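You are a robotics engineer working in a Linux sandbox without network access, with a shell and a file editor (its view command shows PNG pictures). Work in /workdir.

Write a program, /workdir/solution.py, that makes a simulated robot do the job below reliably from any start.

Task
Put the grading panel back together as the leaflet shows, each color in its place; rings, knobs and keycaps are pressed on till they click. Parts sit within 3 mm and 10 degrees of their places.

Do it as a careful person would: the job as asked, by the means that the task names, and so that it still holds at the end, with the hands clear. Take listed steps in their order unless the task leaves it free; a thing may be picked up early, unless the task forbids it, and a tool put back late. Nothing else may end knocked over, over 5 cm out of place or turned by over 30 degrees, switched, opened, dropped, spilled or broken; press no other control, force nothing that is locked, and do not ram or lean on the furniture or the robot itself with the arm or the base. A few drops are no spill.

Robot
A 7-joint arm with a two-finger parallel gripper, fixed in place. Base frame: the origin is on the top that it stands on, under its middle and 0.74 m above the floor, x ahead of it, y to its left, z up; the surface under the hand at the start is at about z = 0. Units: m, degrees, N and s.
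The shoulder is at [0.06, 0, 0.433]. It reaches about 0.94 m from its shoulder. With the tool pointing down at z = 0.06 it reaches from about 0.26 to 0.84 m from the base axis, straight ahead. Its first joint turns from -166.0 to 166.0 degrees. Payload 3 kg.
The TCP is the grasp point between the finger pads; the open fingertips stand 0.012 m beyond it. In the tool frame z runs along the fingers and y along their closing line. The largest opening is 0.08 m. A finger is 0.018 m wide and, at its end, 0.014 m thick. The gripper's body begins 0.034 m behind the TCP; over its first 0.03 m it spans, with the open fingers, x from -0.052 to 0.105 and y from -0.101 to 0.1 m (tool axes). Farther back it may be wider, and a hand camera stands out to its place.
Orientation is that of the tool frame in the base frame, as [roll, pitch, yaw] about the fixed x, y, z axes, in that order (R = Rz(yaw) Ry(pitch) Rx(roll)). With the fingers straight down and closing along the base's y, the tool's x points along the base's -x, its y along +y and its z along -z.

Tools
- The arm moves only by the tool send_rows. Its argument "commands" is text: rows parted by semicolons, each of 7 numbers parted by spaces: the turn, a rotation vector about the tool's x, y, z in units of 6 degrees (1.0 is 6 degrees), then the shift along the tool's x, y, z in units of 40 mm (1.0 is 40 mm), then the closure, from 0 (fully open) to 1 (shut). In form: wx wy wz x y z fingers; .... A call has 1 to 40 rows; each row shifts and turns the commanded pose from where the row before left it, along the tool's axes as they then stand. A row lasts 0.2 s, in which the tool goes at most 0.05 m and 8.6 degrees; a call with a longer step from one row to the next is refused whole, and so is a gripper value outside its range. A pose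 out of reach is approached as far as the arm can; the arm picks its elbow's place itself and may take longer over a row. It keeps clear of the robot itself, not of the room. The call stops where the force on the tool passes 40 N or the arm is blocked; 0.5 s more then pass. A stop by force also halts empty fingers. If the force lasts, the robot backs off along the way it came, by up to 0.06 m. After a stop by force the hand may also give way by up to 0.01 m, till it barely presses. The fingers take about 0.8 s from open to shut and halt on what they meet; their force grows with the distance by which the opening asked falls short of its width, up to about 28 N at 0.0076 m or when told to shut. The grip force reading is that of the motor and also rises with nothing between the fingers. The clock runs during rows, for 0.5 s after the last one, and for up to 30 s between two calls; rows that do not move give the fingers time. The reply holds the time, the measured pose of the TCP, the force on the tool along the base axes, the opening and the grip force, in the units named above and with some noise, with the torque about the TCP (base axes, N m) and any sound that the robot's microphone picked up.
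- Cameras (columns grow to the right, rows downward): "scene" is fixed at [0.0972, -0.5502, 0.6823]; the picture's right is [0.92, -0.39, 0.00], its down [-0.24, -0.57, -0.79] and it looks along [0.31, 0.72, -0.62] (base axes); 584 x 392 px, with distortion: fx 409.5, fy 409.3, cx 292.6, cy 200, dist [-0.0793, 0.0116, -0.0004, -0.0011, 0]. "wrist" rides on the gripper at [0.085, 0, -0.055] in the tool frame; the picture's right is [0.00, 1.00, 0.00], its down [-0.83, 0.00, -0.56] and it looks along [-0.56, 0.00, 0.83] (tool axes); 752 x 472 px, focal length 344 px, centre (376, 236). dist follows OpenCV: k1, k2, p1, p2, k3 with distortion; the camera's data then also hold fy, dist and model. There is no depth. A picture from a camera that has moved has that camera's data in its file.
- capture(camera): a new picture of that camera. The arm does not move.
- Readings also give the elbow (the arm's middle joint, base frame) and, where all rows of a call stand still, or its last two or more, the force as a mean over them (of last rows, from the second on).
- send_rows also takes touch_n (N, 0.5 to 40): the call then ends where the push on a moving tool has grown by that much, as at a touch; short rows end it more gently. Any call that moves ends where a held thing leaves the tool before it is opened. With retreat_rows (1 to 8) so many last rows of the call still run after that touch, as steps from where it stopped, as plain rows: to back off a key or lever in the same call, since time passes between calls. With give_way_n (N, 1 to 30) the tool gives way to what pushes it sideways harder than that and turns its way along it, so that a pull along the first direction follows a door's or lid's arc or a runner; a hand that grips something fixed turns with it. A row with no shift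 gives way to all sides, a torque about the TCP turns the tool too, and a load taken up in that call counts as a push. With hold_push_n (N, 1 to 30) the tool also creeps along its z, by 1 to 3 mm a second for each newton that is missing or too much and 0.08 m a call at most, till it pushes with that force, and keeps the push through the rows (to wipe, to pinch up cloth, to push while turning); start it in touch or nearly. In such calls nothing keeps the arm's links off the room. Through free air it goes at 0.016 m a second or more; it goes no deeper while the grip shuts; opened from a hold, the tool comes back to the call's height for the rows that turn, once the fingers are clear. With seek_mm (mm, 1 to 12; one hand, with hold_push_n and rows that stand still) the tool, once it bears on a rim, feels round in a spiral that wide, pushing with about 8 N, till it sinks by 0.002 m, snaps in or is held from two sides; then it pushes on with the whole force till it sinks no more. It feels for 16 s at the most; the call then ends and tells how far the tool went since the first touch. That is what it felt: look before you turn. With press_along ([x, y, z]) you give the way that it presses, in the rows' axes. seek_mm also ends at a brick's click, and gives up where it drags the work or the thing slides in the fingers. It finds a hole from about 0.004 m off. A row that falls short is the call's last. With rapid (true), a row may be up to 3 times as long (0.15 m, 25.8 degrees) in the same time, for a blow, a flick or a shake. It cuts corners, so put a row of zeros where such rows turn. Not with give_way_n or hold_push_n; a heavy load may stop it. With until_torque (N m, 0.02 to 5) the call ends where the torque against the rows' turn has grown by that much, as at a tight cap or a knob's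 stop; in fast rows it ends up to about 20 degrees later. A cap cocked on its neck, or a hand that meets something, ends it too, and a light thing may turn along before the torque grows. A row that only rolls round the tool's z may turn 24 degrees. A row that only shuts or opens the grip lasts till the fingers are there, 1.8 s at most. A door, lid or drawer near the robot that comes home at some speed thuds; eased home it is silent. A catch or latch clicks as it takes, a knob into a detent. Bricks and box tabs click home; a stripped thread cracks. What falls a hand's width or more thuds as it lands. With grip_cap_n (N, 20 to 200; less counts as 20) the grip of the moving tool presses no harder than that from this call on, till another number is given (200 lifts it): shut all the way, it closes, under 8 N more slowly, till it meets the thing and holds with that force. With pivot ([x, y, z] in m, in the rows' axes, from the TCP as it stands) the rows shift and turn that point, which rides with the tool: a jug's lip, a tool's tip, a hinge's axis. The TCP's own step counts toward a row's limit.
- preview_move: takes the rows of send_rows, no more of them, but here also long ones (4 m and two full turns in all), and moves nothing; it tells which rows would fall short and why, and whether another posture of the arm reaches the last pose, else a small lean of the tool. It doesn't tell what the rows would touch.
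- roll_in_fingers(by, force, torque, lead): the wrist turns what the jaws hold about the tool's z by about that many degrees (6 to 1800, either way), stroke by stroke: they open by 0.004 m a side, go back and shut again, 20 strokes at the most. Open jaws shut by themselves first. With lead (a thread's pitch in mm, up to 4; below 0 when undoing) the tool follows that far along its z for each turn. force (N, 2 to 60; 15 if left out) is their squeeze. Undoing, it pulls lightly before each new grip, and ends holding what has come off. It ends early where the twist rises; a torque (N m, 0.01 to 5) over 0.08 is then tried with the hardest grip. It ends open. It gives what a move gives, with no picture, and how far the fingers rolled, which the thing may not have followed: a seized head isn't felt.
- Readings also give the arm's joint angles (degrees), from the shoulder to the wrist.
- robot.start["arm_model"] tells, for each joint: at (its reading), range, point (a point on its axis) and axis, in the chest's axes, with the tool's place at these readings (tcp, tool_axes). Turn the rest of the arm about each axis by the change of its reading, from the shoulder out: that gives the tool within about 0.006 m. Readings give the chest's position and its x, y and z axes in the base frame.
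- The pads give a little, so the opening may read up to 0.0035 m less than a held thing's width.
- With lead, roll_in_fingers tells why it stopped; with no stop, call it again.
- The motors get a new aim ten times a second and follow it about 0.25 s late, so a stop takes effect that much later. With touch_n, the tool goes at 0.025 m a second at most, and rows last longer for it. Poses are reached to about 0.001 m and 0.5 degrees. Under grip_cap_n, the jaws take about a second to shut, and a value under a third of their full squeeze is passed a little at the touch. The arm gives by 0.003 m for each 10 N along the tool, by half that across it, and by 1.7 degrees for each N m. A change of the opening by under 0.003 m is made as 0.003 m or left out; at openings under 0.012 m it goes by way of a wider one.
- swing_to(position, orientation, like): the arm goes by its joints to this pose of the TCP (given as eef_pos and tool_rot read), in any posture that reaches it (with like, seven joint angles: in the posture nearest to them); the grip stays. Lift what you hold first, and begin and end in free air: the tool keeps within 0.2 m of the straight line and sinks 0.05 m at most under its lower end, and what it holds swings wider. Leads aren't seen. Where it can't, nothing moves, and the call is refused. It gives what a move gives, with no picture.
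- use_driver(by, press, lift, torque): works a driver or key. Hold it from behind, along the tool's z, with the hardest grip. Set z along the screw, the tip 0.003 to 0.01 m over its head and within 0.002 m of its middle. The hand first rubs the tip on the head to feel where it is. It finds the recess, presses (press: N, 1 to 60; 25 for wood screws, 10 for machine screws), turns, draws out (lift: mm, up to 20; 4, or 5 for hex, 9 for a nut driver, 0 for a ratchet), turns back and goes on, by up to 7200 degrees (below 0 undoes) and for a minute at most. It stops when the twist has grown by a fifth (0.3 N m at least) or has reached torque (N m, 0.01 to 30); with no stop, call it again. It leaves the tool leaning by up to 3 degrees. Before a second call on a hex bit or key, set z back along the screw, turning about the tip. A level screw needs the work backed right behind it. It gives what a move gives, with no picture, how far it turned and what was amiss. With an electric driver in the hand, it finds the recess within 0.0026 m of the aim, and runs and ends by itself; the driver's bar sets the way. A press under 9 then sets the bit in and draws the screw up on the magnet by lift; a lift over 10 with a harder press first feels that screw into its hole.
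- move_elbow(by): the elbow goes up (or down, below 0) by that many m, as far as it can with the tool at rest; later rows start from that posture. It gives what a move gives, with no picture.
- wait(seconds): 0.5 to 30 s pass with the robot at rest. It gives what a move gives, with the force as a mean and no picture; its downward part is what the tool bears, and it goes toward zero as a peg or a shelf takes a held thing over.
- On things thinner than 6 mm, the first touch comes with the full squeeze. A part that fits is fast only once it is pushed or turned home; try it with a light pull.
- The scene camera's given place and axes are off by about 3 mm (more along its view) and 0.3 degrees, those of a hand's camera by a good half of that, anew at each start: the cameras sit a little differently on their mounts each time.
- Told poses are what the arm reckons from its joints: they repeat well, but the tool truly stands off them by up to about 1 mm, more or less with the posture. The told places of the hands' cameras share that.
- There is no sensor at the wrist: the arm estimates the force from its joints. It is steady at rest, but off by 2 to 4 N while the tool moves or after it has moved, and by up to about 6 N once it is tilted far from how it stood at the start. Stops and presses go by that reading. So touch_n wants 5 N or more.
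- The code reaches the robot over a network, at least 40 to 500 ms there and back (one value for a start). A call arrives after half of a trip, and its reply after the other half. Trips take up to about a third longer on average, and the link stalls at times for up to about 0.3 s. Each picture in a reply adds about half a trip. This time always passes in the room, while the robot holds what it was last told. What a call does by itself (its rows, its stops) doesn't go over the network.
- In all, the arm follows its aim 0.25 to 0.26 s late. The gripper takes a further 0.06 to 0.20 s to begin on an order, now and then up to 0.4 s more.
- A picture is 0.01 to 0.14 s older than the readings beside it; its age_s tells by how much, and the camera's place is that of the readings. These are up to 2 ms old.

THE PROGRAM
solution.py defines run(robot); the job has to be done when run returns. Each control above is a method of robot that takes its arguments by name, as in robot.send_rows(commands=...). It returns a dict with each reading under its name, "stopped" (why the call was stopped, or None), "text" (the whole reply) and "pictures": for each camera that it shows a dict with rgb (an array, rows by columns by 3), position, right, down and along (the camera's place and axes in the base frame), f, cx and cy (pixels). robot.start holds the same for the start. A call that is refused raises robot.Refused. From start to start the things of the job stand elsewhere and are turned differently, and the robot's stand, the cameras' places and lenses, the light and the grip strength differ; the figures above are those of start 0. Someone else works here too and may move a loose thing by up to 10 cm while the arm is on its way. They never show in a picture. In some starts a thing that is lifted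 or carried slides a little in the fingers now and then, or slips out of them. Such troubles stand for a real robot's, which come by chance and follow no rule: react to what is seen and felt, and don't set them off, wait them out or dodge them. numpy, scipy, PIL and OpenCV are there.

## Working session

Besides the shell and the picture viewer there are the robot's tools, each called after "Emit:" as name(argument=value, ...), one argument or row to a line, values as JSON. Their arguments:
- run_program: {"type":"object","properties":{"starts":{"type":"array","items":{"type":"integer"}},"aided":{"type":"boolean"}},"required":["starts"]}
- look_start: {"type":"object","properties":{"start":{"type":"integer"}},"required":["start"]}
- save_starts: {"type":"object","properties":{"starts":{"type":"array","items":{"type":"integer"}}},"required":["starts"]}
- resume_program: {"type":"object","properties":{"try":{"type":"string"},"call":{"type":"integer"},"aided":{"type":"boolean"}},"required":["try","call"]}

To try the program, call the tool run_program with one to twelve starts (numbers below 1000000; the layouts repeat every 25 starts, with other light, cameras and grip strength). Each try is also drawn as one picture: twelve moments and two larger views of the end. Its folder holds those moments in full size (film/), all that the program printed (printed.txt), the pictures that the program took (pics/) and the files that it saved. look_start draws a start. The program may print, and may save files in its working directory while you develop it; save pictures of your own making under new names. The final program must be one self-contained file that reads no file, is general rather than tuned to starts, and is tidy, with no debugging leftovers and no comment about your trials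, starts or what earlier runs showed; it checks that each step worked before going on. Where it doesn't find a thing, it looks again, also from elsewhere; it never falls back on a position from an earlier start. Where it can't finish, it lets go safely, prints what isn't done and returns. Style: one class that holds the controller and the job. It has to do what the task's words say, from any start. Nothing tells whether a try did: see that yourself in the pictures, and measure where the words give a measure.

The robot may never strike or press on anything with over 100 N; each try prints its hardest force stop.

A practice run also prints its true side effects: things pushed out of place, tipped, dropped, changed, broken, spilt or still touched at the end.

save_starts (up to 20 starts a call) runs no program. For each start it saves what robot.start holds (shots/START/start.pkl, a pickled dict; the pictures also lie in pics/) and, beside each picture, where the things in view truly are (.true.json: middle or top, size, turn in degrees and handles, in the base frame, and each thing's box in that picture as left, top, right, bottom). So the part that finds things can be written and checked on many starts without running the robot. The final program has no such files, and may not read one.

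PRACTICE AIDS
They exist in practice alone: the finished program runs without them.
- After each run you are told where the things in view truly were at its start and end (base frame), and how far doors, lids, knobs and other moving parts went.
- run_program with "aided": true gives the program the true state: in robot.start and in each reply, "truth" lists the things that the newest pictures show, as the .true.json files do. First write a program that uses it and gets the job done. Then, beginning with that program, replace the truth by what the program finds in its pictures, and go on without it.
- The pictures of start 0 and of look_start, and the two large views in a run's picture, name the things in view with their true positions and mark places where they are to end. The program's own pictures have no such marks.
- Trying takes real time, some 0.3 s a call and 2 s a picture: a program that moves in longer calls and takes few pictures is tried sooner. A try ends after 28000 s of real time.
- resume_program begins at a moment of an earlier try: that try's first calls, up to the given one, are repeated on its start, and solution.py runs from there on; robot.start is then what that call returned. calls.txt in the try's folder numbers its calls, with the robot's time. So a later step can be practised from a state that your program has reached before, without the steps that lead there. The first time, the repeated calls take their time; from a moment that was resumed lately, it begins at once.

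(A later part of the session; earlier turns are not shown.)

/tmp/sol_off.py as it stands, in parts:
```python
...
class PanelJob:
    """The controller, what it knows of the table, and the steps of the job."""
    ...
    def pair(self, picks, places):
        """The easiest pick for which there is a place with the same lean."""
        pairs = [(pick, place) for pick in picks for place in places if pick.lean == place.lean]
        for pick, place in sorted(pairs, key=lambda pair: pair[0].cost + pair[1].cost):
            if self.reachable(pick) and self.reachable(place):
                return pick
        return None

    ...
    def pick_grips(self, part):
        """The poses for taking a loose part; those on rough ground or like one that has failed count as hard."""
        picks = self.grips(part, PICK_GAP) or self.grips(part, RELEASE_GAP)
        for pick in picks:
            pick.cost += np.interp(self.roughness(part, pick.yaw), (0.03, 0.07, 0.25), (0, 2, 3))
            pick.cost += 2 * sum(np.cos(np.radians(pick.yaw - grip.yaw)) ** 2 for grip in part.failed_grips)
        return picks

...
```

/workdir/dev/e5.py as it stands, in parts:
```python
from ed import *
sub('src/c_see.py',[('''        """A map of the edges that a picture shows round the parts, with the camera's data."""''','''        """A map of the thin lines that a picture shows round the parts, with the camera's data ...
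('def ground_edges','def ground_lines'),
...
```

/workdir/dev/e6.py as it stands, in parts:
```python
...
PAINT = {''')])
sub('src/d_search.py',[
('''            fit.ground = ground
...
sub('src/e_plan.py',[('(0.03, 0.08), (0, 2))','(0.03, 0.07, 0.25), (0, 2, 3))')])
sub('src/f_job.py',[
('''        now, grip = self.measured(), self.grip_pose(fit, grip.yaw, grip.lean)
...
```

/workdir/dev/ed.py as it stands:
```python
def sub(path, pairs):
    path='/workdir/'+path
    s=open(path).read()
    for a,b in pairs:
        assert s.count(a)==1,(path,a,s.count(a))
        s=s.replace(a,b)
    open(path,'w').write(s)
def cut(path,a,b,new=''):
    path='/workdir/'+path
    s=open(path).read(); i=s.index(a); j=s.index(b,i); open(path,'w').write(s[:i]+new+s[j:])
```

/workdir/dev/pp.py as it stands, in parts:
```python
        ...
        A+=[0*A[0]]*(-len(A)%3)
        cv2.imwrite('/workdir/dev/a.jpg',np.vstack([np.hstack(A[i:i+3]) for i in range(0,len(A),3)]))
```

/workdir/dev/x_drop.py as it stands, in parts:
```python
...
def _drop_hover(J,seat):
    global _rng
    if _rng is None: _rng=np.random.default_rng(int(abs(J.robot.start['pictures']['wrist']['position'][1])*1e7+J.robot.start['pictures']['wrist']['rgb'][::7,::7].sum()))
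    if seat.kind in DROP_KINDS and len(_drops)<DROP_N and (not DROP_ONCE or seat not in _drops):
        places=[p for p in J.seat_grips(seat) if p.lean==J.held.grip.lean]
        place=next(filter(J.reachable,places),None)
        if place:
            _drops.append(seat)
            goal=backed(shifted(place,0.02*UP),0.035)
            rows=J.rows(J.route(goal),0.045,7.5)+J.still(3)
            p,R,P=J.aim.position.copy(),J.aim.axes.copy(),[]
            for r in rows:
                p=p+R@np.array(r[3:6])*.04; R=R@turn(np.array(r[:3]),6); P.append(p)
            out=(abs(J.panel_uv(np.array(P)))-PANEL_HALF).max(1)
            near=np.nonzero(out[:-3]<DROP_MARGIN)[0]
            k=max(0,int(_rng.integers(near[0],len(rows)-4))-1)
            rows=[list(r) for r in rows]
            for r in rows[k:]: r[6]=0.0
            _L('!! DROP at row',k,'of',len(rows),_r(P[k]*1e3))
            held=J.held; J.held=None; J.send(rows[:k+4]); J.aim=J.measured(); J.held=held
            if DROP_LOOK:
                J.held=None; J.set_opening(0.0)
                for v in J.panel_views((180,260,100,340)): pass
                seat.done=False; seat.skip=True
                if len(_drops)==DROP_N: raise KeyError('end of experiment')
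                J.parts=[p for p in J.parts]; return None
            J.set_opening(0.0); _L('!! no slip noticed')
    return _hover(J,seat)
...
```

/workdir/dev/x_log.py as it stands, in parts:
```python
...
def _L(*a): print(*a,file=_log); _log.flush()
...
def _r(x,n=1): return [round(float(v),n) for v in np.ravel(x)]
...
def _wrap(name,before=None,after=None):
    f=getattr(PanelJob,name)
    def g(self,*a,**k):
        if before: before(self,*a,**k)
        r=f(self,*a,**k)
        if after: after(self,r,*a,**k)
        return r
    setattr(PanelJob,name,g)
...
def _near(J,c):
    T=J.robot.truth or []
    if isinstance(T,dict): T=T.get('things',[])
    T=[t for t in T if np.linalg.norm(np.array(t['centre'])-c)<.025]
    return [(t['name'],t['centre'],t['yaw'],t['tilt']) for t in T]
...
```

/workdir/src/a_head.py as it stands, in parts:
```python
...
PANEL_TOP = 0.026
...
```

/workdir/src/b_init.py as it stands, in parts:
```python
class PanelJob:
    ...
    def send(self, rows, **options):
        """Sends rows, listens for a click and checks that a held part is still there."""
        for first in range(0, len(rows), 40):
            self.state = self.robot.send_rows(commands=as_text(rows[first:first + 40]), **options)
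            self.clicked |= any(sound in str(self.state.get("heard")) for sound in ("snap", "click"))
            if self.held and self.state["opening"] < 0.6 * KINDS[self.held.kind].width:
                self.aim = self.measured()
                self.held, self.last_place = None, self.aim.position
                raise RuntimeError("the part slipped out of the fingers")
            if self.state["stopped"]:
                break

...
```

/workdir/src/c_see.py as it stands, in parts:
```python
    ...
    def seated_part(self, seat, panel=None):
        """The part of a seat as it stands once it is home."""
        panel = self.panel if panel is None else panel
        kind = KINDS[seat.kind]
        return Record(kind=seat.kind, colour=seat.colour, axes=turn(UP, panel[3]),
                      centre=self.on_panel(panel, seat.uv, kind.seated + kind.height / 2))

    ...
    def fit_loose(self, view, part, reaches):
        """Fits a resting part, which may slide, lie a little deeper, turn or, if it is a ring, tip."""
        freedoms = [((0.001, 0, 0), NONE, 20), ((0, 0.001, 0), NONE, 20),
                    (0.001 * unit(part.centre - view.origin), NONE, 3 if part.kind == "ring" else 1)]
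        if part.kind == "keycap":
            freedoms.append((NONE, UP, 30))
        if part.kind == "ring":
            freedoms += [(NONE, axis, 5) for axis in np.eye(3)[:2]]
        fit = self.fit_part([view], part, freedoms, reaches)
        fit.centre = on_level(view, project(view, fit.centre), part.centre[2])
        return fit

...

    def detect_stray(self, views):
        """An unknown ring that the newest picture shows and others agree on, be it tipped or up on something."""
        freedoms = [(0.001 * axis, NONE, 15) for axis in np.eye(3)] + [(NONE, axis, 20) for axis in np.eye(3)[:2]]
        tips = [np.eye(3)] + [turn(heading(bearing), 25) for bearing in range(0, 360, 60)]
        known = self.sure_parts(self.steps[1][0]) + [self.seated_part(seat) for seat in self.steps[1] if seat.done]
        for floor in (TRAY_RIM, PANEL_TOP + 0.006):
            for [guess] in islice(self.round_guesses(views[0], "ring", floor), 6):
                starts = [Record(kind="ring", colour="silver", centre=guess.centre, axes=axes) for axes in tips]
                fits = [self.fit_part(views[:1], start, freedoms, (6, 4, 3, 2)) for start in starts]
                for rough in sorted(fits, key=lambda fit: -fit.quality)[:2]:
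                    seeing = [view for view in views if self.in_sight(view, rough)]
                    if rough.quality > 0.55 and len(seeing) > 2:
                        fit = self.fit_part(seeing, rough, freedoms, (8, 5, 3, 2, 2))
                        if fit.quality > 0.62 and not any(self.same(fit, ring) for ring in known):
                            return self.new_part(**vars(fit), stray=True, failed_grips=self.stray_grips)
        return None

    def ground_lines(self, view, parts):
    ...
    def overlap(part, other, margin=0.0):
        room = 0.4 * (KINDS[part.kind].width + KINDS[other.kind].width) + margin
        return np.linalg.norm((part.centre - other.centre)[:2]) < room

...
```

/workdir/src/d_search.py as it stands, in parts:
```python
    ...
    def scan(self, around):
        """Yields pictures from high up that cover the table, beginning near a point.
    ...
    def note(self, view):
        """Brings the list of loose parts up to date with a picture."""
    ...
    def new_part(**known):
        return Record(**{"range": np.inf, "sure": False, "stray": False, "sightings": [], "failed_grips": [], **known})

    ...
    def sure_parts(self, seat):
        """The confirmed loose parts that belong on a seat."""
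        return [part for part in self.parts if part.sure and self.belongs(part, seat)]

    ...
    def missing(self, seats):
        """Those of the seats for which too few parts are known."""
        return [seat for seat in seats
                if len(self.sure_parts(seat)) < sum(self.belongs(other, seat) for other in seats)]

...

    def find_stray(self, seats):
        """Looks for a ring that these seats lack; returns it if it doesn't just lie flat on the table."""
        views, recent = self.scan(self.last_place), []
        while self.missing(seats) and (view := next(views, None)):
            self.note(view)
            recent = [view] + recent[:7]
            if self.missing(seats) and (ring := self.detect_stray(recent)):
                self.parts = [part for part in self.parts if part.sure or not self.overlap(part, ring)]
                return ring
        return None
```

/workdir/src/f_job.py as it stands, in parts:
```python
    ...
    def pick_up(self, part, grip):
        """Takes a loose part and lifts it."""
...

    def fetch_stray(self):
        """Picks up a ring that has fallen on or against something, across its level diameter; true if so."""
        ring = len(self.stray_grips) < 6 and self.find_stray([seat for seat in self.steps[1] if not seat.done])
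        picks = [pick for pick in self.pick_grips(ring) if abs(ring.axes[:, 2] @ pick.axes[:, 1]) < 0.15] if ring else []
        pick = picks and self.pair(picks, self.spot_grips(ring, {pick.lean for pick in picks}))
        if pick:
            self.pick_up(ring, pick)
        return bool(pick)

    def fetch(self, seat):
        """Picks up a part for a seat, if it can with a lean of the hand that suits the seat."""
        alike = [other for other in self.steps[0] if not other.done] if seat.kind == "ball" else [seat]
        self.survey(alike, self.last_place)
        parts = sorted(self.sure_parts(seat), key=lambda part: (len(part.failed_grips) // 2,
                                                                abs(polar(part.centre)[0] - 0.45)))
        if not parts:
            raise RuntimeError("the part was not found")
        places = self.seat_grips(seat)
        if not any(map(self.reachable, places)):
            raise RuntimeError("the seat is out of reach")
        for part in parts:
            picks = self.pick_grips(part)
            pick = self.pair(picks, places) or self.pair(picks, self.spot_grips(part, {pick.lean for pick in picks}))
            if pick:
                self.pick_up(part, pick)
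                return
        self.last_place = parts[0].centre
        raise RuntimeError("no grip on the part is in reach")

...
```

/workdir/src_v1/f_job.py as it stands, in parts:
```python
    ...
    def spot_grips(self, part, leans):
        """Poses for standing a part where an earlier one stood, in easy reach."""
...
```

```bash
cd /workdir/dev && cat > /tmp/e.py <<'E'
import sys; sys.path.insert(0,'/workdir/dev')
from ed import sub,cut
sub('src/c_see.py',[
('''    def detect_stray(self, views):
        """An unknown ring that the newest picture shows and others agree on, be it tipped or up on something."""
''','''    def detect_ring(self, views, known):
        """A ring, at any height and slant, that the first picture shows, others agree on and isn't known yet."""
'''),
('''        known = self.sure_parts(self.steps[1][0]) + [self.seated_part(seat) for seat in self.steps[1] if seat.done]
''',''),
("return self.new_part(**vars(fit), stray=True, failed_grips=self.stray_grips)","return fit"),
])
cut('src/d_search.py','    def find_stray','        return None\n','''    def find_stray(self):
        """Looks for a ring that has gone missing; returns it if it lies tipped or up on something."""
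        seats = [seat for seat in self.steps[1] if not seat.done]
        known = self.sure_parts(seats[0]) + [self.seated_part(seat) for seat in self.steps[1] if seat.done]
        recent = []
        for view in self.scan(self.last_place) if self.missing(seats) else ():
            self.note(view)
            recent = [view] + recent[:7]
            ring = self.detect_ring(recent, known)
            if ring and ring.axes[2, 2] > np.cos(np.radians(6)) and ring.centre[2] < PANEL_TOP:
                break
            if ring:
                self.parts = [part for part in self.parts if not self.overlap(part, ring, -0.02)]
                return self.new_part(**vars(ring), stray=True, failed_grips=self.stray_grips)
''')
cut('src/f_job.py','    def fetch_stray','    def fetch(self','''    def fetch_stray(self):
        """Picks up a ring that has fallen on or against something, by its level diameter; true if so."""
        ring = len(self.stray_grips) < 6 and self.find_stray()
        if not ring:
            return False
        picks = [pick for pick in self.pick_grips(ring) if abs(ring.axes[:, 2] @ pick.axes[:, 1]) < 0.12]
        pick = self.pair(picks, self.spot_grips(ring, {pick.lean for pick in picks}))
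        if pick:
            self.pick_up(ring, pick)
        return bool(pick)

''')
E
python3 /tmp/e.py && sed -n '/def find_stray/,$p' ../src/d_search.py && cat > x_drop2.py <<'E'
DROP_KINDS=('ring',); DROP_N=3; DROP_ONCE=True; DROP_MARGIN=0.09; DROP_LOOK=False
_fill=PanelJob.fill
def _f(J,seat):
    if seat.kind in('knob','keycap'):
        J.seats=J.seats[:6]; raise KeyError('end')
    _fill(J,seat)
PanelJob.fill=_f
PATIENCE=900
_wrap('detect_ring',None,lambda J,r,v,k:r and _L('!! stray',_r(r.centre*1e3),'tilt %.0f q %.2f'%(np.degrees(np.arccos(r.axes[2,2])),r.quality),len(v),[t[3] for t in _near(J,r.centre) if 'ring' in t[0]]))
_run2=run
def run(robot):
    try: _run2(robot)
    except KeyError: pass
E
sed -i 's/_rng.integers(near\[0\],len(rows)-4)/_rng.integers(near[0],max(near[0]+1,len(rows)-5))/' x_drop.py
cd .. && python3 dev/build.py dev/x_log.py dev/x_drop.py dev/x_drop2.py
```

```text
    def find_stray(self):
        """Looks for a ring that has gone missing; returns it if it lies tipped or up on something."""
        seats = [seat for seat in self.steps[1] if not seat.done]
        known = self.sure_parts(seats[0]) + [self.seated_part(seat) for seat in self.steps[1] if seat.done]
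        recent = []
        for view in self.scan(self.last_place) if self.missing(seats) else ():
            self.note(view)
            recent = [view] + recent[:7]
            ring = self.detect_ring(recent, known)
            if ring and ring.axes[2, 2] > np.cos(np.radians(6)) and ring.centre[2] < PANEL_TOP:
                break
            if ring:
                self.parts = [part for part in self.parts if not self.overlap(part, ring, -0.02)]
                return self.new_part(**vars(ring), stray=True, failed_grips=self.stray_grips)
        return None

1503 lines
```

```bash
cd /workdir/dev && python3 - <<'E'
from ed import sub
sub('src/d_search.py',[("ring.centre[2] < PANEL_TOP:","ring.centre[2] < 0.015:")])
E
cd .. && python3 dev/build.py dev/x_log.py dev/x_drop.py dev/x_drop2.py
```

```text
1503 lines
```

Emit:
run_program(
  starts=[550,553,555,558,561,563,564,566,568,571],
  aided=true,
)

```text
start 550: the program ran to its end; ended at 365 s after 233 calls; force stops 0; side effects: none; picture: runs/024_start550/film.png
truly, at the start (base frame, m): grading panel middle [0.342, 0.256, 0.019], turned 98.0 degrees; black trackball middle [0.295, 0.49, 0.022], turned 90.0 degrees; grey trackball middle [0.38, 0.49, 0.022], turned 90.0 degrees; white trackball middle [0.21, 0.49, 0.022], turned 90.0 degrees; trackball ring middle [0.217, 0.632, 0.011], turned -107.0 degrees; trackball ring middle [0.295, 0.59, 0.011], turned 90.0 degrees; trackball ring middle [0.38, 0.59, 0.011], turned 90.0 degrees; red knob middle [0.284, 0.019, 0.014], turned 90.0 degrees; green knob middle [0.283, -0.121, 0.014], turned 90.0 degrees; blue knob middle [0.334, -0.051, 0.014], turned 90.0 degrees; white knob middle [0.184, -0.05, 0.014], turned 90.0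 degrees; white knob middle [0.234, -0.051, 0.014], turned 90.0 degrees; white knob middle [0.384, 0.019, 0.014], turned 90.0 degrees; yellow keycap middle [0.183, -0.12, 0.012], turned -99.0 degrees; yellow keycap middle [0.334, 0.019, 0.012], turned -90.0 degrees; teal keycap middle [0.234, 0.019, 0.012], turned -81.0 degrees
truly, at the end (base frame, m): grading panel middle [0.342, 0.256, 0.019], turned 98.0 degrees; black trackball middle [0.4, 0.172, 0.029], turned 60.0 degrees; grey trackball middle [0.388, 0.263, 0.029], turned 68.0 degrees; white trackball middle [0.374, 0.354, 0.029], turned 60.0 degrees; trackball ring middle [0.387, 0.263, 0.033], turned -136.0 degrees; trackball ring middle [0.401, 0.172, 0.033], turned 45.0 degrees; trackball ring middle [0.374, 0.354, 0.033], turned 0.0 degrees; red knob middle [0.284, 0.019, 0.014], turned 90.0 degrees; green knob middle [0.283, -0.121, 0.014], turned 90.0 degrees; blue knob middle [0.334, -0.051, 0.014], turned 90.0 degrees; white knob middle [0.184, -0.05, 0.014], turned 90.0 degrees; white knob middle [0.234, -0.051, 0.014], turned 90.0 degrees; white knob middle [0.384, 0.019, 0.014], turned 90.0 degrees; yellow keycap middle [0.183, -0.12, 0.012], turned -99.0 degrees; yellow keycap middle [0.334, 0.019, 0.012], turned -90.0 degrees; teal keycap middle [0.234, 0.019, 0.012], turned -81.0 degrees
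calls 233 pics 60 real 447 s

start 553: the program ran to its end; ended at 364 s after 246 calls; force stops 0; side effects: none; picture: runs/024_start553/film.png
truly, at the start (base frame, m): grading panel middle [0.42, -0.052, 0.019], turned 47.0 degrees; black trackball middle [0.555, 0.138, 0.022], turned 45.0 degrees; grey trackball middle [0.615, 0.078, 0.022], turned 45.0 degrees; white trackball middle [0.495, 0.198, 0.022], turned 45.0 degrees; trackball ring middle [0.602, 0.293, 0.011], turned -124.0 degrees; trackball ring middle [0.626, 0.208, 0.011], turned 45.0 degrees; trackball ring middle [0.686, 0.148, 0.011], turned 45.0 degrees; red knob middle [0.24, -0.182, 0.014], turned 47.0 degrees; green knob middle [0.145, -0.285, 0.014], turned 47.0 degrees; blue knob middle [0.229, -0.267, 0.014], turned 47.0 degrees; white knob middle [0.155, -0.2, 0.014], turned 47.0 degrees; white knob middle [0.313, -0.25, 0.014], turned 47.0 degrees; yellow keycap middle [0.276, -0.216, 0.012], turned -133.0 degrees; teal keycap middle [0.203, -0.148, 0.012], turned -124.0 degrees; teal keycap middle [0.266, -0.301, 0.012], turned -142.0 degrees; orange keycap middle [0.181, -0.319, 0.012], turned -124.0 degrees
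truly, at the end (base frame, m): grading panel middle [0.42, -0.052, 0.019], turned 47.0 degrees; black trackball middle [0.39, -0.15, 0.029], turned -1.0 degrees; grey trackball middle [0.453, -0.084, 0.029], turned 15.0 degrees; white trackball middle [0.516, -0.016, 0.029], turned 18.0 degrees; trackball ring middle [0.453, -0.083, 0.033], turned 137.0 degrees; trackball ring middle [0.39, -0.15, 0.033], turned -15.0 degrees; trackball ring middle [0.517, -0.016, 0.033], turned 23.0 degrees; red knob middle [0.24, -0.182, 0.014], turned 47.0 degrees; green knob middle [0.145, -0.285, 0.014], turned 47.0 degrees; blue knob middle [0.229, -0.267, 0.014], turned 47.0 degrees; white knob middle [0.155, -0.2, 0.014], turned 47.0 degrees; white knob middle [0.313, -0.25, 0.014], turned 47.0 degrees; yellow keycap middle [0.276, -0.216, 0.012], turned -133.0 degrees; teal keycap middle [0.203, -0.148, 0.012], turned -124.0 degrees; teal keycap middle [0.266, -0.301, 0.012], turned -142.0 degrees; orange keycap middle [0.108, -0.251, 0.012], turned -133.0 degrees
calls 246 pics 63 real 461 s

start 555: the program ran to its end; ended at 994 s after 573 calls; force stops 0; side effects: none; picture: runs/024_start555/film.png
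truly, at the start (base frame, m): grading panel middle [0.242, 0.397, 0.019], turned -92.0 degrees; black trackball middle [0.285, 0.638, 0.022], turned 89.0 degrees; grey trackball middle [0.37, 0.637, 0.022], turned 89.0 degrees; white trackball middle [0.2, 0.64, 0.022], turned 89.0 degrees; trackball ring middle [0.2, 0.763, 0.011], turned 74.0 degrees; trackball ring middle [0.287, 0.738, 0.011], turned 89.0 degrees; trackball ring middle [0.372, 0.737, 0.011], turned 89.0 degrees; red knob middle [0.295, 0.175, 0.014], turned 90.0 degrees; green knob middle [0.295, 0.035, 0.014], turned 90.0 degrees; blue knob middle [0.345, 0.105, 0.014], turned 90.0 degrees; white knob middle [0.195, 0.105, 0.014], turned 90.0 degrees; white knob middle [0.245, 0.105, 0.014], turned 90.0 degrees; white knob middle [0.395, 0.175, 0.014], turned 90.0 degrees; yellow keycap middle [0.195, 0.035, 0.012], turned -99.0 degrees; yellow keycap middle [0.345, 0.175, 0.012], turned -90.0 degrees; teal keycap middle [0.245, 0.175, 0.012], turned -81.0 degrees
truly, at the end (base frame, m): grading panel middle [0.242, 0.397, 0.019], turned -92.0 degrees; black trackball middle [0.199, 0.49, 0.029], turned 84.0 degrees; grey trackball middle [0.196, 0.398, 0.029], turned 102.0 degrees; white trackball middle [0.194, 0.307, 0.029], turned 105.0 degrees; trackball ring middle [0.19, 0.552, 0.028], turned -14.0 degrees; trackball ring middle [0.194, 0.306, 0.033], turned 98.0 degrees; trackball ring middle [0.196, 0.398, 0.033], turned -60.0 degrees; red knob middle [0.295, 0.175, 0.014], turned 90.0 degrees; green knob middle [0.295, 0.035, 0.014], turned 90.0 degrees; blue knob middle [0.345, 0.105, 0.014], turned 90.0 degrees; white knob middle [0.195, 0.105, 0.014], turned 90.0 degrees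; white knob middle [0.245, 0.105, 0.014], turned 90.0 degrees; white knob middle [0.395, 0.175, 0.014], turned 90.0 degrees; yellow keycap middle [0.195, 0.035, 0.012], turned -99.0 degrees; yellow keycap middle [0.345, 0.175, 0.012], turned -90.0 degrees; teal keycap middle [0.245, 0.175, 0.012], turned -81.0 degrees
Not done: one silver ring is not on its seat.
calls 573 pics 229 real 1160 s

start 558: the program ran to its end; ended at 452 s after 342 calls; force stops 0; side effects: none; picture: runs/024_start558/film.png
truly, at the start (base frame, m): grading panel middle [0.227, 0.386, 0.019], turned 171.0 degrees; black trackball middle [0.293, 0.597, 0.022], turned 92.0 degrees; grey trackball middle [0.378, 0.6, 0.022], turned 92.0 degrees; white trackball middle [0.208, 0.595, 0.022], turned 92.0 degrees; trackball ring middle [0.187, 0.703, 0.011], turned 92.0 degrees; trackball ring middle [0.29, 0.697, 0.011], turned 92.0 degrees; trackball ring middle [0.375, 0.7, 0.011], turned 92.0 degrees; red knob middle [0.284, 0.135, 0.014], turned 93.0 degrees; green knob middle [0.291, -0.005, 0.014], turned 93.0 degrees; blue knob middle [0.337, 0.067, 0.014], turned 93.0 degrees; white knob middle [0.188, 0.06, 0.014], turned 93.0 degrees; white knob middle [0.238, 0.062, 0.014], turned 93.0 degrees; white knob middle [0.384, 0.14, 0.014], turned 93.0 degrees; yellow keycap middle [0.334, 0.137, 0.012], turned -87.0 degrees; teal keycap middle [0.234, 0.132, 0.012], turned -78.0 degrees; teal keycap middle [0.387, 0.07, 0.012], turned -96.0 degrees
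truly, at the end (base frame, m): grading panel middle [0.227, 0.387, 0.019], turned 171.0 degrees; black trackball middle [0.325, 0.418, 0.029], turned 82.0 degrees; grey trackball middle [0.234, 0.432, 0.029], turned 105.0 degrees; white trackball middle [0.143, 0.445, 0.029], turned 92.0 degrees; trackball ring middle [0.143, 0.446, 0.033], turned 150.0 degrees; trackball ring middle [0.234, 0.432, 0.033], turned 76.0 degrees; trackball ring middle [0.325, 0.418, 0.033], turned 105.0 degrees; red knob middle [0.284, 0.135, 0.014], turned 93.0 degrees; green knob middle [0.291, -0.005, 0.014], turned 93.0 degrees; blue knob middle [0.337, 0.067, 0.014], turned 93.0 degrees; white knob middle [0.188, 0.06, 0.014], turned 93.0 degrees; white knob middle [0.238, 0.062, 0.014], turned 93.0 degrees; white knob middle [0.384, 0.14, 0.014], turned 93.0 degrees; yellow keycap middle [0.334, 0.137, 0.012], turned -87.0 degrees; teal keycap middle [0.234, 0.132, 0.012], turned -78.0 degrees; teal keycap middle [0.387, 0.07, 0.012], turned -96.0 degrees
calls 342 pics 90 real 677 s

start 561: the program ran to its end; ended at 480 s after 274 calls; force stops 0; side effects: none; picture: runs/024_start561/film.png
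truly, at the start (base frame, m): grading panel middle [0.265, 0.353, 0.019], turned 178.0 degrees; black trackball middle [0.26, 0.579, 0.022], turned 84.0 degrees; grey trackball middle [0.345, 0.57, 0.022], turned 84.0 degrees; white trackball middle [0.176, 0.587, 0.022], turned 84.0 degrees; trackball ring middle [0.101, 0.716, 0.007], turned -129.0 degrees; trackball ring middle [0.27, 0.678, 0.011], turned 84.0 degrees; trackball ring middle [0.355, 0.67, 0.011], turned 84.0 degrees; red knob middle [0.287, 0.115, 0.014], turned 90.0 degrees; green knob middle [0.288, -0.025, 0.014], turned 90.0 degrees; blue knob middle [0.337, 0.046, 0.014], turned 90.0 degrees; white knob middle [0.187, 0.045, 0.014], turned 90.0 degrees; white knob middle [0.237, 0.045, 0.014], turned 90.0 degrees; white knob middle [0.387, 0.116, 0.014], turned 90.0 degrees; yellow keycap middle [0.188, -0.025, 0.012], turned -99.0 degrees; yellow keycap middle [0.337, 0.116, 0.012], turned -90.0 degrees; teal keycap middle [0.237, 0.115, 0.012], turned -81.0 degrees
truly, at the end (base frame, m): grading panel middle [0.265, 0.354, 0.019], turned 178.0 degrees; black trackball middle [0.359, 0.396, 0.029], turned 67.0 degrees; grey trackball middle [0.267, 0.4, 0.029], turned 85.0 degrees; white trackball middle [0.175, 0.404, 0.029], turned 84.0 degrees; trackball ring middle [0.267, 0.399, 0.033], turned -155.0 degrees; trackball ring middle [0.175, 0.403, 0.033], turned 97.0 degrees; trackball ring middle [0.359, 0.395, 0.033], turned 88.0 degrees; red knob middle [0.287, 0.115, 0.014], turned 90.0 degrees; green knob middle [0.288, -0.025, 0.014], turned 90.0 degrees; blue knob middle [0.337, 0.046, 0.014], turned 90.0 degrees; white knob middle [0.187, 0.045, 0.014], turned 90.0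 degrees; white knob middle [0.237, 0.045, 0.014], turned 90.0 degrees; white knob middle [0.387, 0.116, 0.014], turned 90.0 degrees; yellow keycap middle [0.188, -0.025, 0.012], turned -99.0 degrees; yellow keycap middle [0.337, 0.116, 0.012], turned -90.0 degrees; teal keycap middle [0.237, 0.115, 0.012], turned -81.0 degrees
calls 274 pics 71 real 563 s

start 563: the program ran to its end; ended at 79 s after 50 calls; force stops 0; side effects: none; picture: runs/024_start563/film.png
truly, at the start (base frame, m): grading panel middle [0.378, -0.321, 0.019], turned 76.0 degrees; black trackball middle [0.593, -0.298, 0.022], turned -3.0 degrees; grey trackball middle [0.589, -0.383, 0.022], turned -3.0 degrees; white trackball middle [0.597, -0.213, 0.022], turned -3.0 degrees; trackball ring middle [0.719, -0.015, 0.007], turned 75.0 degrees; trackball ring middle [0.693, -0.303, 0.011], turned -3.0 degrees; trackball ring middle [0.689, -0.388, 0.011], turned -3.0 degrees; yellow keycap middle [0.035, -0.195, 0.012], turned 171.0 degrees; yellow keycap middle [0.175, -0.345, 0.012], turned 180.0 degrees; teal keycap middle [0.175, -0.245, 0.012], turned -171.0 degrees; teal keycap middle [0.105, -0.395, 0.012], turned 171.0 degrees; orange keycap middle [0.035, -0.245, 0.012], turned 180.0 degrees; purple keycap middle [0.105, -0.295, 0.012], turned 180.0 degrees; trackball tray middle [0.648, -0.301, 0.006], turned 177.0 degrees
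truly, at the end (base frame, m): grading panel middle [0.378, -0.321, 0.019], turned 76.0 degrees; black trackball middle [0.593, -0.298, 0.022], turned -3.0 degrees; grey trackball middle [0.589, -0.383, 0.022], turned -3.0 degrees; white trackball middle [0.597, -0.213, 0.022], turned -3.0 degrees; trackball ring middle [0.719, -0.015, 0.007], turned 75.0 degrees; trackball ring middle [0.693, -0.303, 0.011], turned -3.0 degrees; trackball ring middle [0.689, -0.388, 0.011], turned -3.0 degrees; red knob middle [0.175, -0.295, 0.014], turned 0.0 degrees; blue knob middle [0.105, -0.345, 0.014], turned 0.0 degrees; white knob middle [0.175, -0.395, 0.014], turned 0.0 degrees; yellow keycap middle [0.035, -0.195, 0.012], turned 171.0 degrees; yellow keycap middle [0.175, -0.345, 0.012], turned 180.0 degrees; teal keycap middle [0.175, -0.245, 0.012], turned -171.0 degrees; teal keycap middle [0.105, -0.395, 0.012], turned 171.0 degrees; orange keycap middle [0.035, -0.245, 0.012], turned 180.0 degrees; orange keycap middle [0.035, -0.345, 0.012], turned -171.0 degrees
Not done: one black ball is not on its seat.
Not done: one grey ball is not on its seat.
Not done: one white ball is not on its seat.
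Not done: one silver ring is not on its seat.
Not done: one silver ring is not on its seat.
Not done: one silver ring is not on its seat.
Not done: one red knob is not on its seat.
Not done: one green knob is not on its seat.
Not done: one blue knob is not on its seat.
Not done: one white knob is not on its seat.
Not done: one white knob is not on its seat.
Not done: one white knob is not on its seat.
Not done: one yellow keycap is not on its seat.
Not done: one yellow keycap is not on its seat.
Not done: one teal keycap is not on its seat.
Not done: one teal keycap is not on its seat.
Not done: one orange keycap is not on its seat.
Not done: one orange keycap is not on its seat.
Not done: one purple keycap is not on its seat.
Not done: one purple keycap is not on its seat.
calls 50 pics 17 real 107 s

start 564: the program ran to its end; ended at 420 s after 408 calls; force stops 0; side effects: none; picture: runs/024_start564/film.png
truly, at the start (base frame, m): grading panel middle [0.294, 0.406, 0.019], turned 159.0 degrees; black trackball middle [0.295, 0.64, 0.022], turned 90.0 degrees; grey trackball middle [0.38, 0.64, 0.022], turned 90.0 degrees; white trackball middle [0.21, 0.64, 0.022], turned 90.0 degrees; trackball ring middle [0.097, 0.694, 0.007], turned -20.0 degrees; trackball ring middle [0.295, 0.74, 0.011], turned 90.0 degrees; trackball ring middle [0.38, 0.74, 0.011], turned 90.0 degrees; red knob middle [0.292, 0.194, 0.014], turned 88.0 degrees; green knob middle [0.286, 0.054, 0.014], turned 88.0 degrees; blue knob middle [0.339, 0.122, 0.014], turned 88.0 degrees; white knob middle [0.189, 0.128, 0.014], turned 88.0 degrees; white knob middle [0.239, 0.126, 0.014], turned 88.0 degrees; white knob middle [0.392, 0.19, 0.014], turned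 88.0 degrees; yellow keycap middle [0.342, 0.192, 0.012], turned -92.0 degrees; teal keycap middle [0.242, 0.196, 0.012], turned -83.0 degrees; teal keycap middle [0.389, 0.12, 0.012], turned -101.0 degrees
truly, at the end (base frame, m): grading panel middle [0.295, 0.407, 0.019], turned 159.0 degrees; black trackball middle [0.397, 0.416, 0.029], turned 60.0 degrees; grey trackball middle [0.311, 0.449, 0.029], turned 90.0 degrees; white trackball middle [0.226, 0.483, 0.029], turned 89.0 degrees; trackball ring middle [0.311, 0.449, 0.033], turned -89.0 degrees; trackball ring middle [0.226, 0.483, 0.033], turned -30.0 degrees; trackball ring middle [0.397, 0.416, 0.033], turned 30.0 degrees; red knob middle [0.292, 0.194, 0.014], turned 88.0 degrees; green knob middle [0.286, 0.054, 0.014], turned 88.0 degrees; blue knob middle [0.339, 0.122, 0.014], turned 88.0 degrees; white knob middle [0.189, 0.128, 0.014], turned 88.0 degrees; white knob middle [0.239, 0.126, 0.014], turned 88.0 degrees; white knob middle [0.392, 0.19, 0.014], turned 88.0 degrees; yellow keycap middle [0.342, 0.192, 0.012], turned -92.0 degrees; teal keycap middle [0.242, 0.196, 0.012], turned -83.0 degrees; teal keycap middle [0.389, 0.12, 0.012], turned -101.0 degrees
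calls 408 pics 83 real 674 s

start 566: the program ran to its end; ended at 361 s after 261 calls; force stops 0; side effects: none; picture: runs/024_start566/film.png
truly, at the start (base frame, m): grading panel middle [0.468, 0.16, 0.019], turned -35.0 degrees; black trackball middle [0.681, 0.283, 0.022], turned 42.0 degrees; grey trackball middle [0.738, 0.22, 0.022], turned 42.0 degrees; white trackball middle [0.624, 0.346, 0.022], turned 42.0 degrees; trackball ring middle [0.698, 0.413, 0.011], turned 42.0 degrees; trackball ring middle [0.755, 0.35, 0.011], turned 42.0 degrees; trackball ring middle [0.812, 0.287, 0.011], turned 42.0 degrees; red knob middle [0.395, -0.034, 0.014], turned 43.0 degrees; green knob middle [0.292, -0.129, 0.014], turned 43.0 degrees; blue knob middle [0.377, -0.118, 0.014], turned 43.0 degrees; white knob middle [0.275, -0.008, 0.014], turned 43.0 degrees; white knob middle [0.309, -0.045, 0.014], turned 43.0 degrees; white knob middle [0.463, -0.107, 0.014], turned 43.0 degrees; yellow keycap middle [0.224, -0.055, 0.012], turned -146.0 degrees; yellow keycap middle [0.429, -0.071, 0.012], turned -137.0 degrees; teal keycap middle [0.361, 0.003, 0.012], turned -128.0 degrees
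truly, at the end (base frame, m): grading panel middle [0.468, 0.16, 0.019], turned -35.0 degrees; black trackball middle [0.367, 0.175, 0.029], turned 42.0 degrees; grey trackball middle [0.441, 0.123, 0.029], turned 40.0 degrees; white trackball middle [0.516, 0.07, 0.029], turned 28.0 degrees; trackball ring middle [0.366, 0.175, 0.033], turned 44.0 degrees; trackball ring middle [0.441, 0.122, 0.033], turned 14.0 degrees; trackball ring middle [0.517, 0.069, 0.033], turned -148.0 degrees; red knob middle [0.395, -0.034, 0.014], turned 43.0 degrees; green knob middle [0.292, -0.129, 0.014], turned 43.0 degrees; blue knob middle [0.377, -0.118, 0.014], turned 43.0 degrees; white knob middle [0.275, -0.008, 0.014], turned 43.0 degrees; white knob middle [0.309, -0.045, 0.014], turned 43.0 degrees; white knob middle [0.463, -0.107, 0.014], turned 43.0 degrees; yellow keycap middle [0.224, -0.055, 0.012], turned -146.0 degrees; yellow keycap middle [0.429, -0.071, 0.012], turned -137.0 degrees; teal keycap middle [0.361, 0.003, 0.012], turned -128.0 degrees
calls 261 pics 66 real 481 s

start 568: the program ran to its end; ended at 382 s after 261 calls; force stops 0; side effects: none; picture: runs/024_start568/film.png
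truly, at the start (base frame, m): grading panel middle [0.363, -0.003, 0.019], turned -128.0 degrees; black trackball middle [0.555, 0.138, 0.022], turned 45.0 degrees; grey trackball middle [0.615, 0.078, 0.022], turned 45.0 degrees; white trackball middle [0.495, 0.198, 0.022], turned 45.0 degrees; trackball ring middle [0.419, 0.357, 0.007], turned 122.0 degrees; trackball ring middle [0.626, 0.208, 0.011], turned 45.0 degrees; trackball ring middle [0.686, 0.148, 0.011], turned 45.0 degrees; red knob middle [0.227, -0.185, 0.014], turned 44.0 degrees; green knob middle [0.126, -0.282, 0.014], turned 44.0 degrees; blue knob middle [0.211, -0.27, 0.014], turned 44.0 degrees; white knob middle [0.107, -0.161, 0.014], turned 44.0 degrees; white knob middle [0.142, -0.197, 0.014], turned 44.0 degrees; white knob middle [0.296, -0.258, 0.014], turned 44.0 degrees; yellow keycap middle [0.057, -0.21, 0.012], turned -145.0 degrees; yellow keycap middle [0.261, -0.221, 0.012], turned -136.0 degrees; teal keycap middle [0.192, -0.149, 0.012], turned -127.0 degrees
truly, at the end (base frame, m): grading panel middle [0.363, -0.003, 0.019], turned -128.0 degrees; black trackball middle [0.383, 0.098, 0.029], turned 42.0 degrees; grey trackball middle [0.326, 0.025, 0.029], turned 34.0 degrees; white trackball middle [0.27, -0.047, 0.029], turned 0.0 degrees; trackball ring middle [0.327, 0.025, 0.033], turned 12.0 degrees; trackball ring middle [0.27, -0.047, 0.033], turned 30.0 degrees; trackball ring middle [0.383, 0.098, 0.033], turned 88.0 degrees; red knob middle [0.227, -0.185, 0.014], turned 44.0 degrees; green knob middle [0.126, -0.282, 0.014], turned 44.0 degrees; blue knob middle [0.211, -0.27, 0.014], turned 44.0 degrees; white knob middle [0.107, -0.161, 0.014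], turned 44.0 degrees; white knob middle [0.142, -0.197, 0.014], turned 44.0 degrees; white knob middle [0.296, -0.258, 0.014], turned 44.0 degrees; yellow keycap middle [0.057, -0.21, 0.012], turned -145.0 degrees; yellow keycap middle [0.261, -0.221, 0.012], turned -136.0 degrees; teal keycap middle [0.192, -0.149, 0.012], turned -127.0 degrees
calls 261 pics 72 real 526 s

start 571: the program ran to its end; ended at 1044 s after 556 calls; force stops 0; side effects: none; picture: runs/024_start571/film.png
truly, at the start (base frame, m): grading panel middle [0.311, 0.406, 0.019], turned -10.0 degrees; black trackball middle [0.286, 0.648, 0.022], turned 78.0 degrees; grey trackball middle [0.369, 0.63, 0.022], turned 78.0 degrees; white trackball middle [0.203, 0.666, 0.022], turned 78.0 degrees; trackball ring middle [0.224, 0.764, 0.011], turned 78.0 degrees; trackball ring middle [0.307, 0.746, 0.011], turned 78.0 degrees; trackball ring middle [0.39, 0.727, 0.011], turned 78.0 degrees; red knob middle [0.295, 0.225, 0.014], turned 90.0 degrees; green knob middle [0.295, 0.085, 0.014], turned 90.0 degrees; blue knob middle [0.345, 0.155, 0.014], turned 90.0 degrees; white knob middle [0.195, 0.155, 0.014], turned 90.0 degrees; white knob middle [0.245, 0.155, 0.014], turned 90.0 degrees; white knob middle [0.395, 0.225, 0.014], turned 90.0 degrees; yellow keycap middle [0.195, 0.085, 0.012], turned -99.0 degrees; yellow keycap middle [0.345, 0.225, 0.012], turned -90.0 degrees; teal keycap middle [0.245, 0.225, 0.012], turned -81.0 degrees
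truly, at the end (base frame, m): grading panel middle [0.311, 0.406, 0.019], turned -10.0 degrees; black trackball middle [0.212, 0.378, 0.029], turned 79.0 degrees; grey trackball middle [0.302, 0.361, 0.029], turned 78.0 degrees; white trackball middle [0.258, 0.63, 0.021], turned 56.0 degrees; trackball ring middle [0.212, 0.377, 0.033], turned -82.0 degrees; trackball ring middle [0.254, 0.635, 0.028], turned -161.0 degrees; trackball ring middle [0.303, 0.361, 0.033], turned -104.0 degrees; red knob middle [0.295, 0.225, 0.014], turned 90.0 degrees; green knob middle [0.295, 0.085, 0.014], turned 90.0 degrees; blue knob middle [0.345, 0.155, 0.014], turned 90.0 degrees; white knob middle [0.195, 0.155, 0.014], turned 90.0 degrees; white knob middle [0.245, 0.155, 0.014], turned 90.0 degrees; white knob middle [0.395, 0.225, 0.014], turned 90.0 degrees; yellow keycap middle [0.195, 0.085, 0.012], turned -99.0 degrees; yellow keycap middle [0.345, 0.225, 0.012], turned -90.0 degrees; teal keycap middle [0.245, 0.225, 0.012], turned -81.0 degrees
Not done: one silver ring is not on its seat.
calls 556 pics 206 real 1208 s
```

```bash
cd /workdir && F='s/J \[[^]]*\]//; s/send_rows/sr/; s/.press_along[^]]*\]//; s/{.position.*like[^}]*}//'; grep -v "preview.* ok" runs/024_start563/log.txt | sed "$F" | cut -c1-150 | head -64; tail -c 900 runs/024_start563/log.txt
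```

```text
   panel False None
   panel False None
   panel False None
   panel False None
1 sr 3 {} t 2.6 [478.0, -38.8, 330.7] [180.0, 0.0, -180.0] F [0.1, -2.8, 1.2] op 0.08 0.1   
2 swing_to 1  t 4.0 [459.5, 0.6, 329.9] [-179.7, -6.1, 180.0] F [0.1, -2.3, 4.1] op 0.08 0.0   
3 sr 1 {} t 5.7 [459.6, 0.6, 329.9] [-179.8, -6.1, 180.0] F [0.1, -2.3, 4.0] op 0.0 31.5   
4 capture
   panel False None
   panel False None
   panel False None
   panel False None
5 swing_to 1  t 9.1 [422.7, -169.9, 329.8] [180.0, -6.4, 155.0] F [-1.1, -0.9, 1.2] op 0.0 30.9   
6 capture
   panel True [375.84, -317.51, 2.95, 76.38]
7 swing_to 1  t 12.0 [306.3, -248.2, 330.0] [-180.0, -8.4, 134.8] F [-0.6, -1.1, 2.0] op 0.0 31.2   
9 sr 17 {} t 16.4 [387.4, -300.6, 190.1] [-179.7, -12.2, 55.0] F [0.4, -1.4, 3.9] op 0.0 31.1   
10 capture
   panel True [379.66, -317.98, 3.44, 76.37]
12 sr 13 {} t 20.5 [365.7, -303.4, 189.5] [179.8, -12.2, 135.5] F [-0.2, -2.1, 2.0] op 0.0 31.0   
13 capture
   panel True [376.63, -317.54, 3.54, 76.33]
15 sr 13 {} t 24.5 [360.2, -328.4, 189.5] [179.7, -11.9, -145.0] F [1.5, 0.1, 2.1] op 0.0 31.1   
16 capture
   panel True [375.64, -320.55, 3.57, 76.37]
18 sr 13 {} t 28.7 [384.4, -338.2, 190.4] [-179.9, -11.9, -65.3] F [-0.2, -1.6, 1.1] op 0.0 31.1   
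19 capture
   panel True [378.26, -322.31, 3.55, 76.35]
   note 14 sure 0 missing [('black', 'ball'), ('grey', 'ball'), ('white', 'ball'), ('silver', 'ring'), ('silver', 'ring')]
   note 17 sure 2 missing [('black', 'ball'), ('grey', 'ball'), ('white', 'ball'), ('silver', 'ring'), ('silver', 'ring')]
   note 18 sure 5 missing [('black', 'ball'), ('white', 'ball'), ('silver', 'ring'), ('silver', 'ring'), ('silver', 'ring')]
   note 19 sure 16 missing [('silver', 'ring'), ('silver', 'ring'), ('silver', 'ring'), ('yellow', 'keycap'), ('yellow', 'keycap')]
   mount [-0.29, 0.77, 3.26, -0.12, -0.07, -0.02]
20 sr 5 {} t 32.7 [384.6, -338.2, 330.1] [179.9, -0.2, -67.3] F [-0.1, -0.6, 1.7] op 0.0 30.9   
21 swing_to 1  t 37.4 [370.7, -252.0, 330.0] [-179.9, -6.2, 140.8] F [-0.6, -2.7, 3.0] op 0.0 31.1   
22 capture
   note 20 sure 17 missing [('silver', 'ring'), ('silver', 'ring'), ('silver', 'ring'), ('yellow', 'keycap'), ('yellow', 'keycap')]
23 swing_to 1  t 40.0 [235.2, -359.7, 329.8] [-180.0, -6.1, 116.0] F [0.4, -0.1, 1.8] op 0.0 31.1   
24 capture
   note 20 sure 17 missing [('silver', 'ring'), ('silver', 'ring'), ('silver', 'ring'), ('yellow', 'keycap'), ('yellow', 'keycap')]
25 swing_to 1  t 42.8 [213.5, -314.7, 329.7] [-179.8, -38.5, 116.0] F [-0.1, -3.5, 1.6] op 0.0 30.9   
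26 capture
   note 20 sure 18 missing [('silver', 'ring'), ('silver', 'ring'), ('silver', 'ring')]
27 swing_to 1  t 45.5 [350.6, -195.1, 329.5] [179.9, -38.7, 146.2] F [-1.4, 0.5, 2.1] op 0.0 31.1   
28 capture
   note 22 sure 18 missing [('silver', 'ring'), ('silver', 'ring'), ('silver', 'ring')]
29 swing_to 1  t 48.6 [409.2, -24.2, 330.2] [-179.9, -38.6, 176.0] F [-0.6, -2.3, 1.5] op 0.0 31.1   
30 capture
   note 22 sure 18 missing [('silver', 'ring'), ('silver', 'ring'), ('silver', 'ring')]
31 swing_to 1  t 51.2 [448.5, -96.7, 330.5] [180.0, -6.0, 165.9] F [0.6, -1.5, 1.0] op 0.0 31.0   
32 capture
   note 22 sure 19 missing [('silver', 'ring'), ('silver', 'ring'), ('silver', 'ring')]
33 swing_to 1  t 54.4 [464.9, -326.6, 329.6] [179.9, 0.0, 141.2] F [0.5, -1.0, 2.6] op 0.0 31.3   
34 capture
   note 21 sure 19 missing [('silver', 'ring'), ('silver', 'ring'), ('silver', 'ring')]
35 swing_to 1  t 57.2 [287.6, -467.0, 329.9] [-180.0, 0.1, 115.8] F [0.8, -0.5, 0.0] op 0.0 31.0   
36 capture
   note 27 sure 19 missing [('silver', 'ring'), ('silver', 'ring'), ('silver', 'ring')]
37 swing_to 1  t 60.1 [565.0, -125.4, 330.0] [179.9, 0.1, 166.0] F [-0.4, -2.9, 3.9] op 0.0 30.4   
38 capture
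   note 29 sure 20 missing []
=== FILL ball black (-0.092, -0.047) [401.9, -420.2, 30.0]
-- pick ball black [594.0, -296.9, 21.0] pose [594.0, -296.9, 28.5] yaw 150 twist 179 lean 0 rough 0 cost 0.0
41 sr 11 {} t 65.1 [593.5, -297.5, 89.2] [179.9, -0.1, 150.0] F [-1.8, 0.7, 1.4] op 0.0476 0.1   
lution.py", line 1416, in g
    r=f(self,*a,**k)
  File "solution.py", line 1170, in pick_up
    fit = self.reach_for(part, grip)
  File "solution.py", line 1155, in reach_for
    fit = self.fit_part([self.look()], part, freedoms, (8, 5, 3, 2, 2))
                         ~~~~~~~~~^^
  File "solution.py", line 1416, in g
    r=f(self,*a,**k)
  File "solution.py", line 1416, in g
    r=f(self,*a,**k)
  File "solution.py", line 401, in look
    return self.make_view(self.robot.capture(camera="wrist")["pictures"]["wrist"])
                          ~~~~~~~~~~~~~~~~~~^^^^^^^^^^^^^^^^
  File "solution.py", line 1407, in call
    if s.n>35 and (t['centre'][2]<.026 or t['tilt']>8): _L('   TRUTH new',t['name'],t['centre'],t['yaw'],t['tilt'])
                                                                                                ~^^^^^^^
KeyError: 'yaw'

PRINT calls 50 pics 17 real 107 s
```

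```bash
cd /workdir && F='s/J \[[^]]*\]//; s/send_rows/sr/; s/.press_along[^]]*\]//; s/{.position.*like[^}]*}//'; awk '/=== FILL ball white/{f=1} f{print; n++} /=== FILL ring/{if(f)exit}' runs/024_start571/log.txt | grep -v "preview.* ok" | sed "$F" | cut -c1-190; grep -n "TRUTH new\|DROP\|^PRINT\|stray" runs/024_start571/log.txt | cut -c1-120 | head -20
```

```text
=== FILL ball white (0.092, -0.047) [393.6, 345.8, 29.2]
-- pick ball white [202.6, 668.5, 21.0] pose [202.6, 668.5, 28.5] yaw 255 twist 177 lean 0 rough 0 cost 0.0
66 sr 10 {} t 116.8 [202.6, 669.7, 88.8] [-179.8, -0.1, -105.2] F [-1.6, 1.2, 1.0] op 0.0485 0.2   
67 capture
   note 29 sure 18 missing []
68 sr 3 {'touch_n': 10} t 121.6 [203.5, 669.8, 28.6] [-179.8, -0.1, -105.2] F [-1.3, 1.5, 2.9] op 0.0485 0.1   
69 capture
70 sr 2 {'touch_n': 10} t 123.8 [203.6, 669.8, 28.7] [-179.8, -0.1, -105.2] F [-1.2, 1.4, 3.0] op 0.0485 0.1   
71 sr 1 {} t 125.9 [203.6, 669.1, 29.6] [-179.8, 0.0, -105.2] F [-1.3, 2.5, 1.3] op 0.0325 42.1   
72 sr 4 {} t 127.6 [201.8, 667.3, 88.9] [179.9, 0.4, -104.7] F [1.2, 0.9, 0.6] op 0.0325 41.6   
   held [0.94, 0.0, 8.15] hover [202.9, 668.8, 21.0] q 0.97 close [202.8, 668.4, 21.5] q 0.95 L [1.34, 1.08, 1.22, 1.39, 1.25]
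74 sr 14 {} t 132.4 [394.2, 345.0, 90.7] [179.8, 0.0, -134.8] F [-1.1, 1.6, 2.0] op 0.0323 41.7   
75 capture
   inhand white trackball [-2.0, -1.0, -0.0] tilt 0
   panel True [311.56, 408.27, 0.56, 349.73]
-- put pose [393.6, 345.8, 36.7] yaw 225 twist 179 lean 0
76 sr 2 {} t 134.4 [395.1, 346.2, 62.6] [179.7, 0.0, -134.7] F [-1.4, 1.1, 0.6] op 0.0323 42.0   
77 sr 2 {} t 135.8 [395.1, 346.2, 63.9] [-179.8, -0.1, -135.2] F [-1.4, 2.0, 0.4] op 0.0323 42.2   
78 sr 13 {'touch_n': 6} t 139.3 [394.5, 345.8, 47.5] [-179.8, -0.2, -135.2] F [-1.1, 1.2, 0.9] op 0.0323 41.9   
79 sr 1 {} t 140.8 [394.6, 345.8, 47.6] [-179.8, -0.1, -135.2] F [-1.0, 1.2, 1.2] op 0.0403 0.0   
80 sr 3 {} t 142.3 [394.2, 345.7, 107.1] [-179.8, -0.1, -135.2] F [-0.2, 0.6, 1.7] op 0.0403 0.1   
81 capture
   done True
=== FILL ring silver (-0.092, -0.047) [212.7, 378.4, 34.1]
138:!! DROP at row 16 of 26 [209.8, 476.1, 99.9]
141:PRINT silver ring: the part slipped out of the fingers
146:   TRUTH new trackball ring [0.204, 0.478, 0.038] -21.0 10
163:!! stray [203.4, 479.8, 38.8] tilt 10 q 0.87 5 [10]
178:   TRUTH new trackball ring [0.214, 0.759, 0.069] 53.0 10
194:   TRUTH new trackball ring [0.268, 0.689, 0.011] 76.0 0
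220:PRINT silver ring: the part is no longer where it was seen
239:!! DROP at row 3 of 13 [272.5, 593.2, 98.5]
242:PRINT silver ring: the part slipped out of the fingers
247:   TRUTH new trackball ring [0.269, 0.619, 0.013] 74.0 4
261:!! stray [268.9, 620.8, 13.9] tilt 5 q 0.90 4 [4]
299:!! stray [268.9, 621.2, 13.1] tilt 4 q 0.95 3 [4]
313:!! DROP at row 2 of 12 [300.1, 552.3, 98.6]
316:PRINT silver ring: the part slipped out of the fingers
321:   TRUTH new trackball ring [0.31, 0.63, 0.013] -108.0 175
398:   TRUTH new trackball ring [0.394, 0.346, 0.093] 177.0 175
410:PRINT silver ring: the part did not click
416:   TRUTH new trackball ring [0.25, 0.484, 0.324] -157.0 175
423:   TRUTH new trackball ring [0.269, 0.621, 0.075] -151.0 177
435:   TRUTH new white trackball [0.258, 0.63, 0.021] 56.0 44
```

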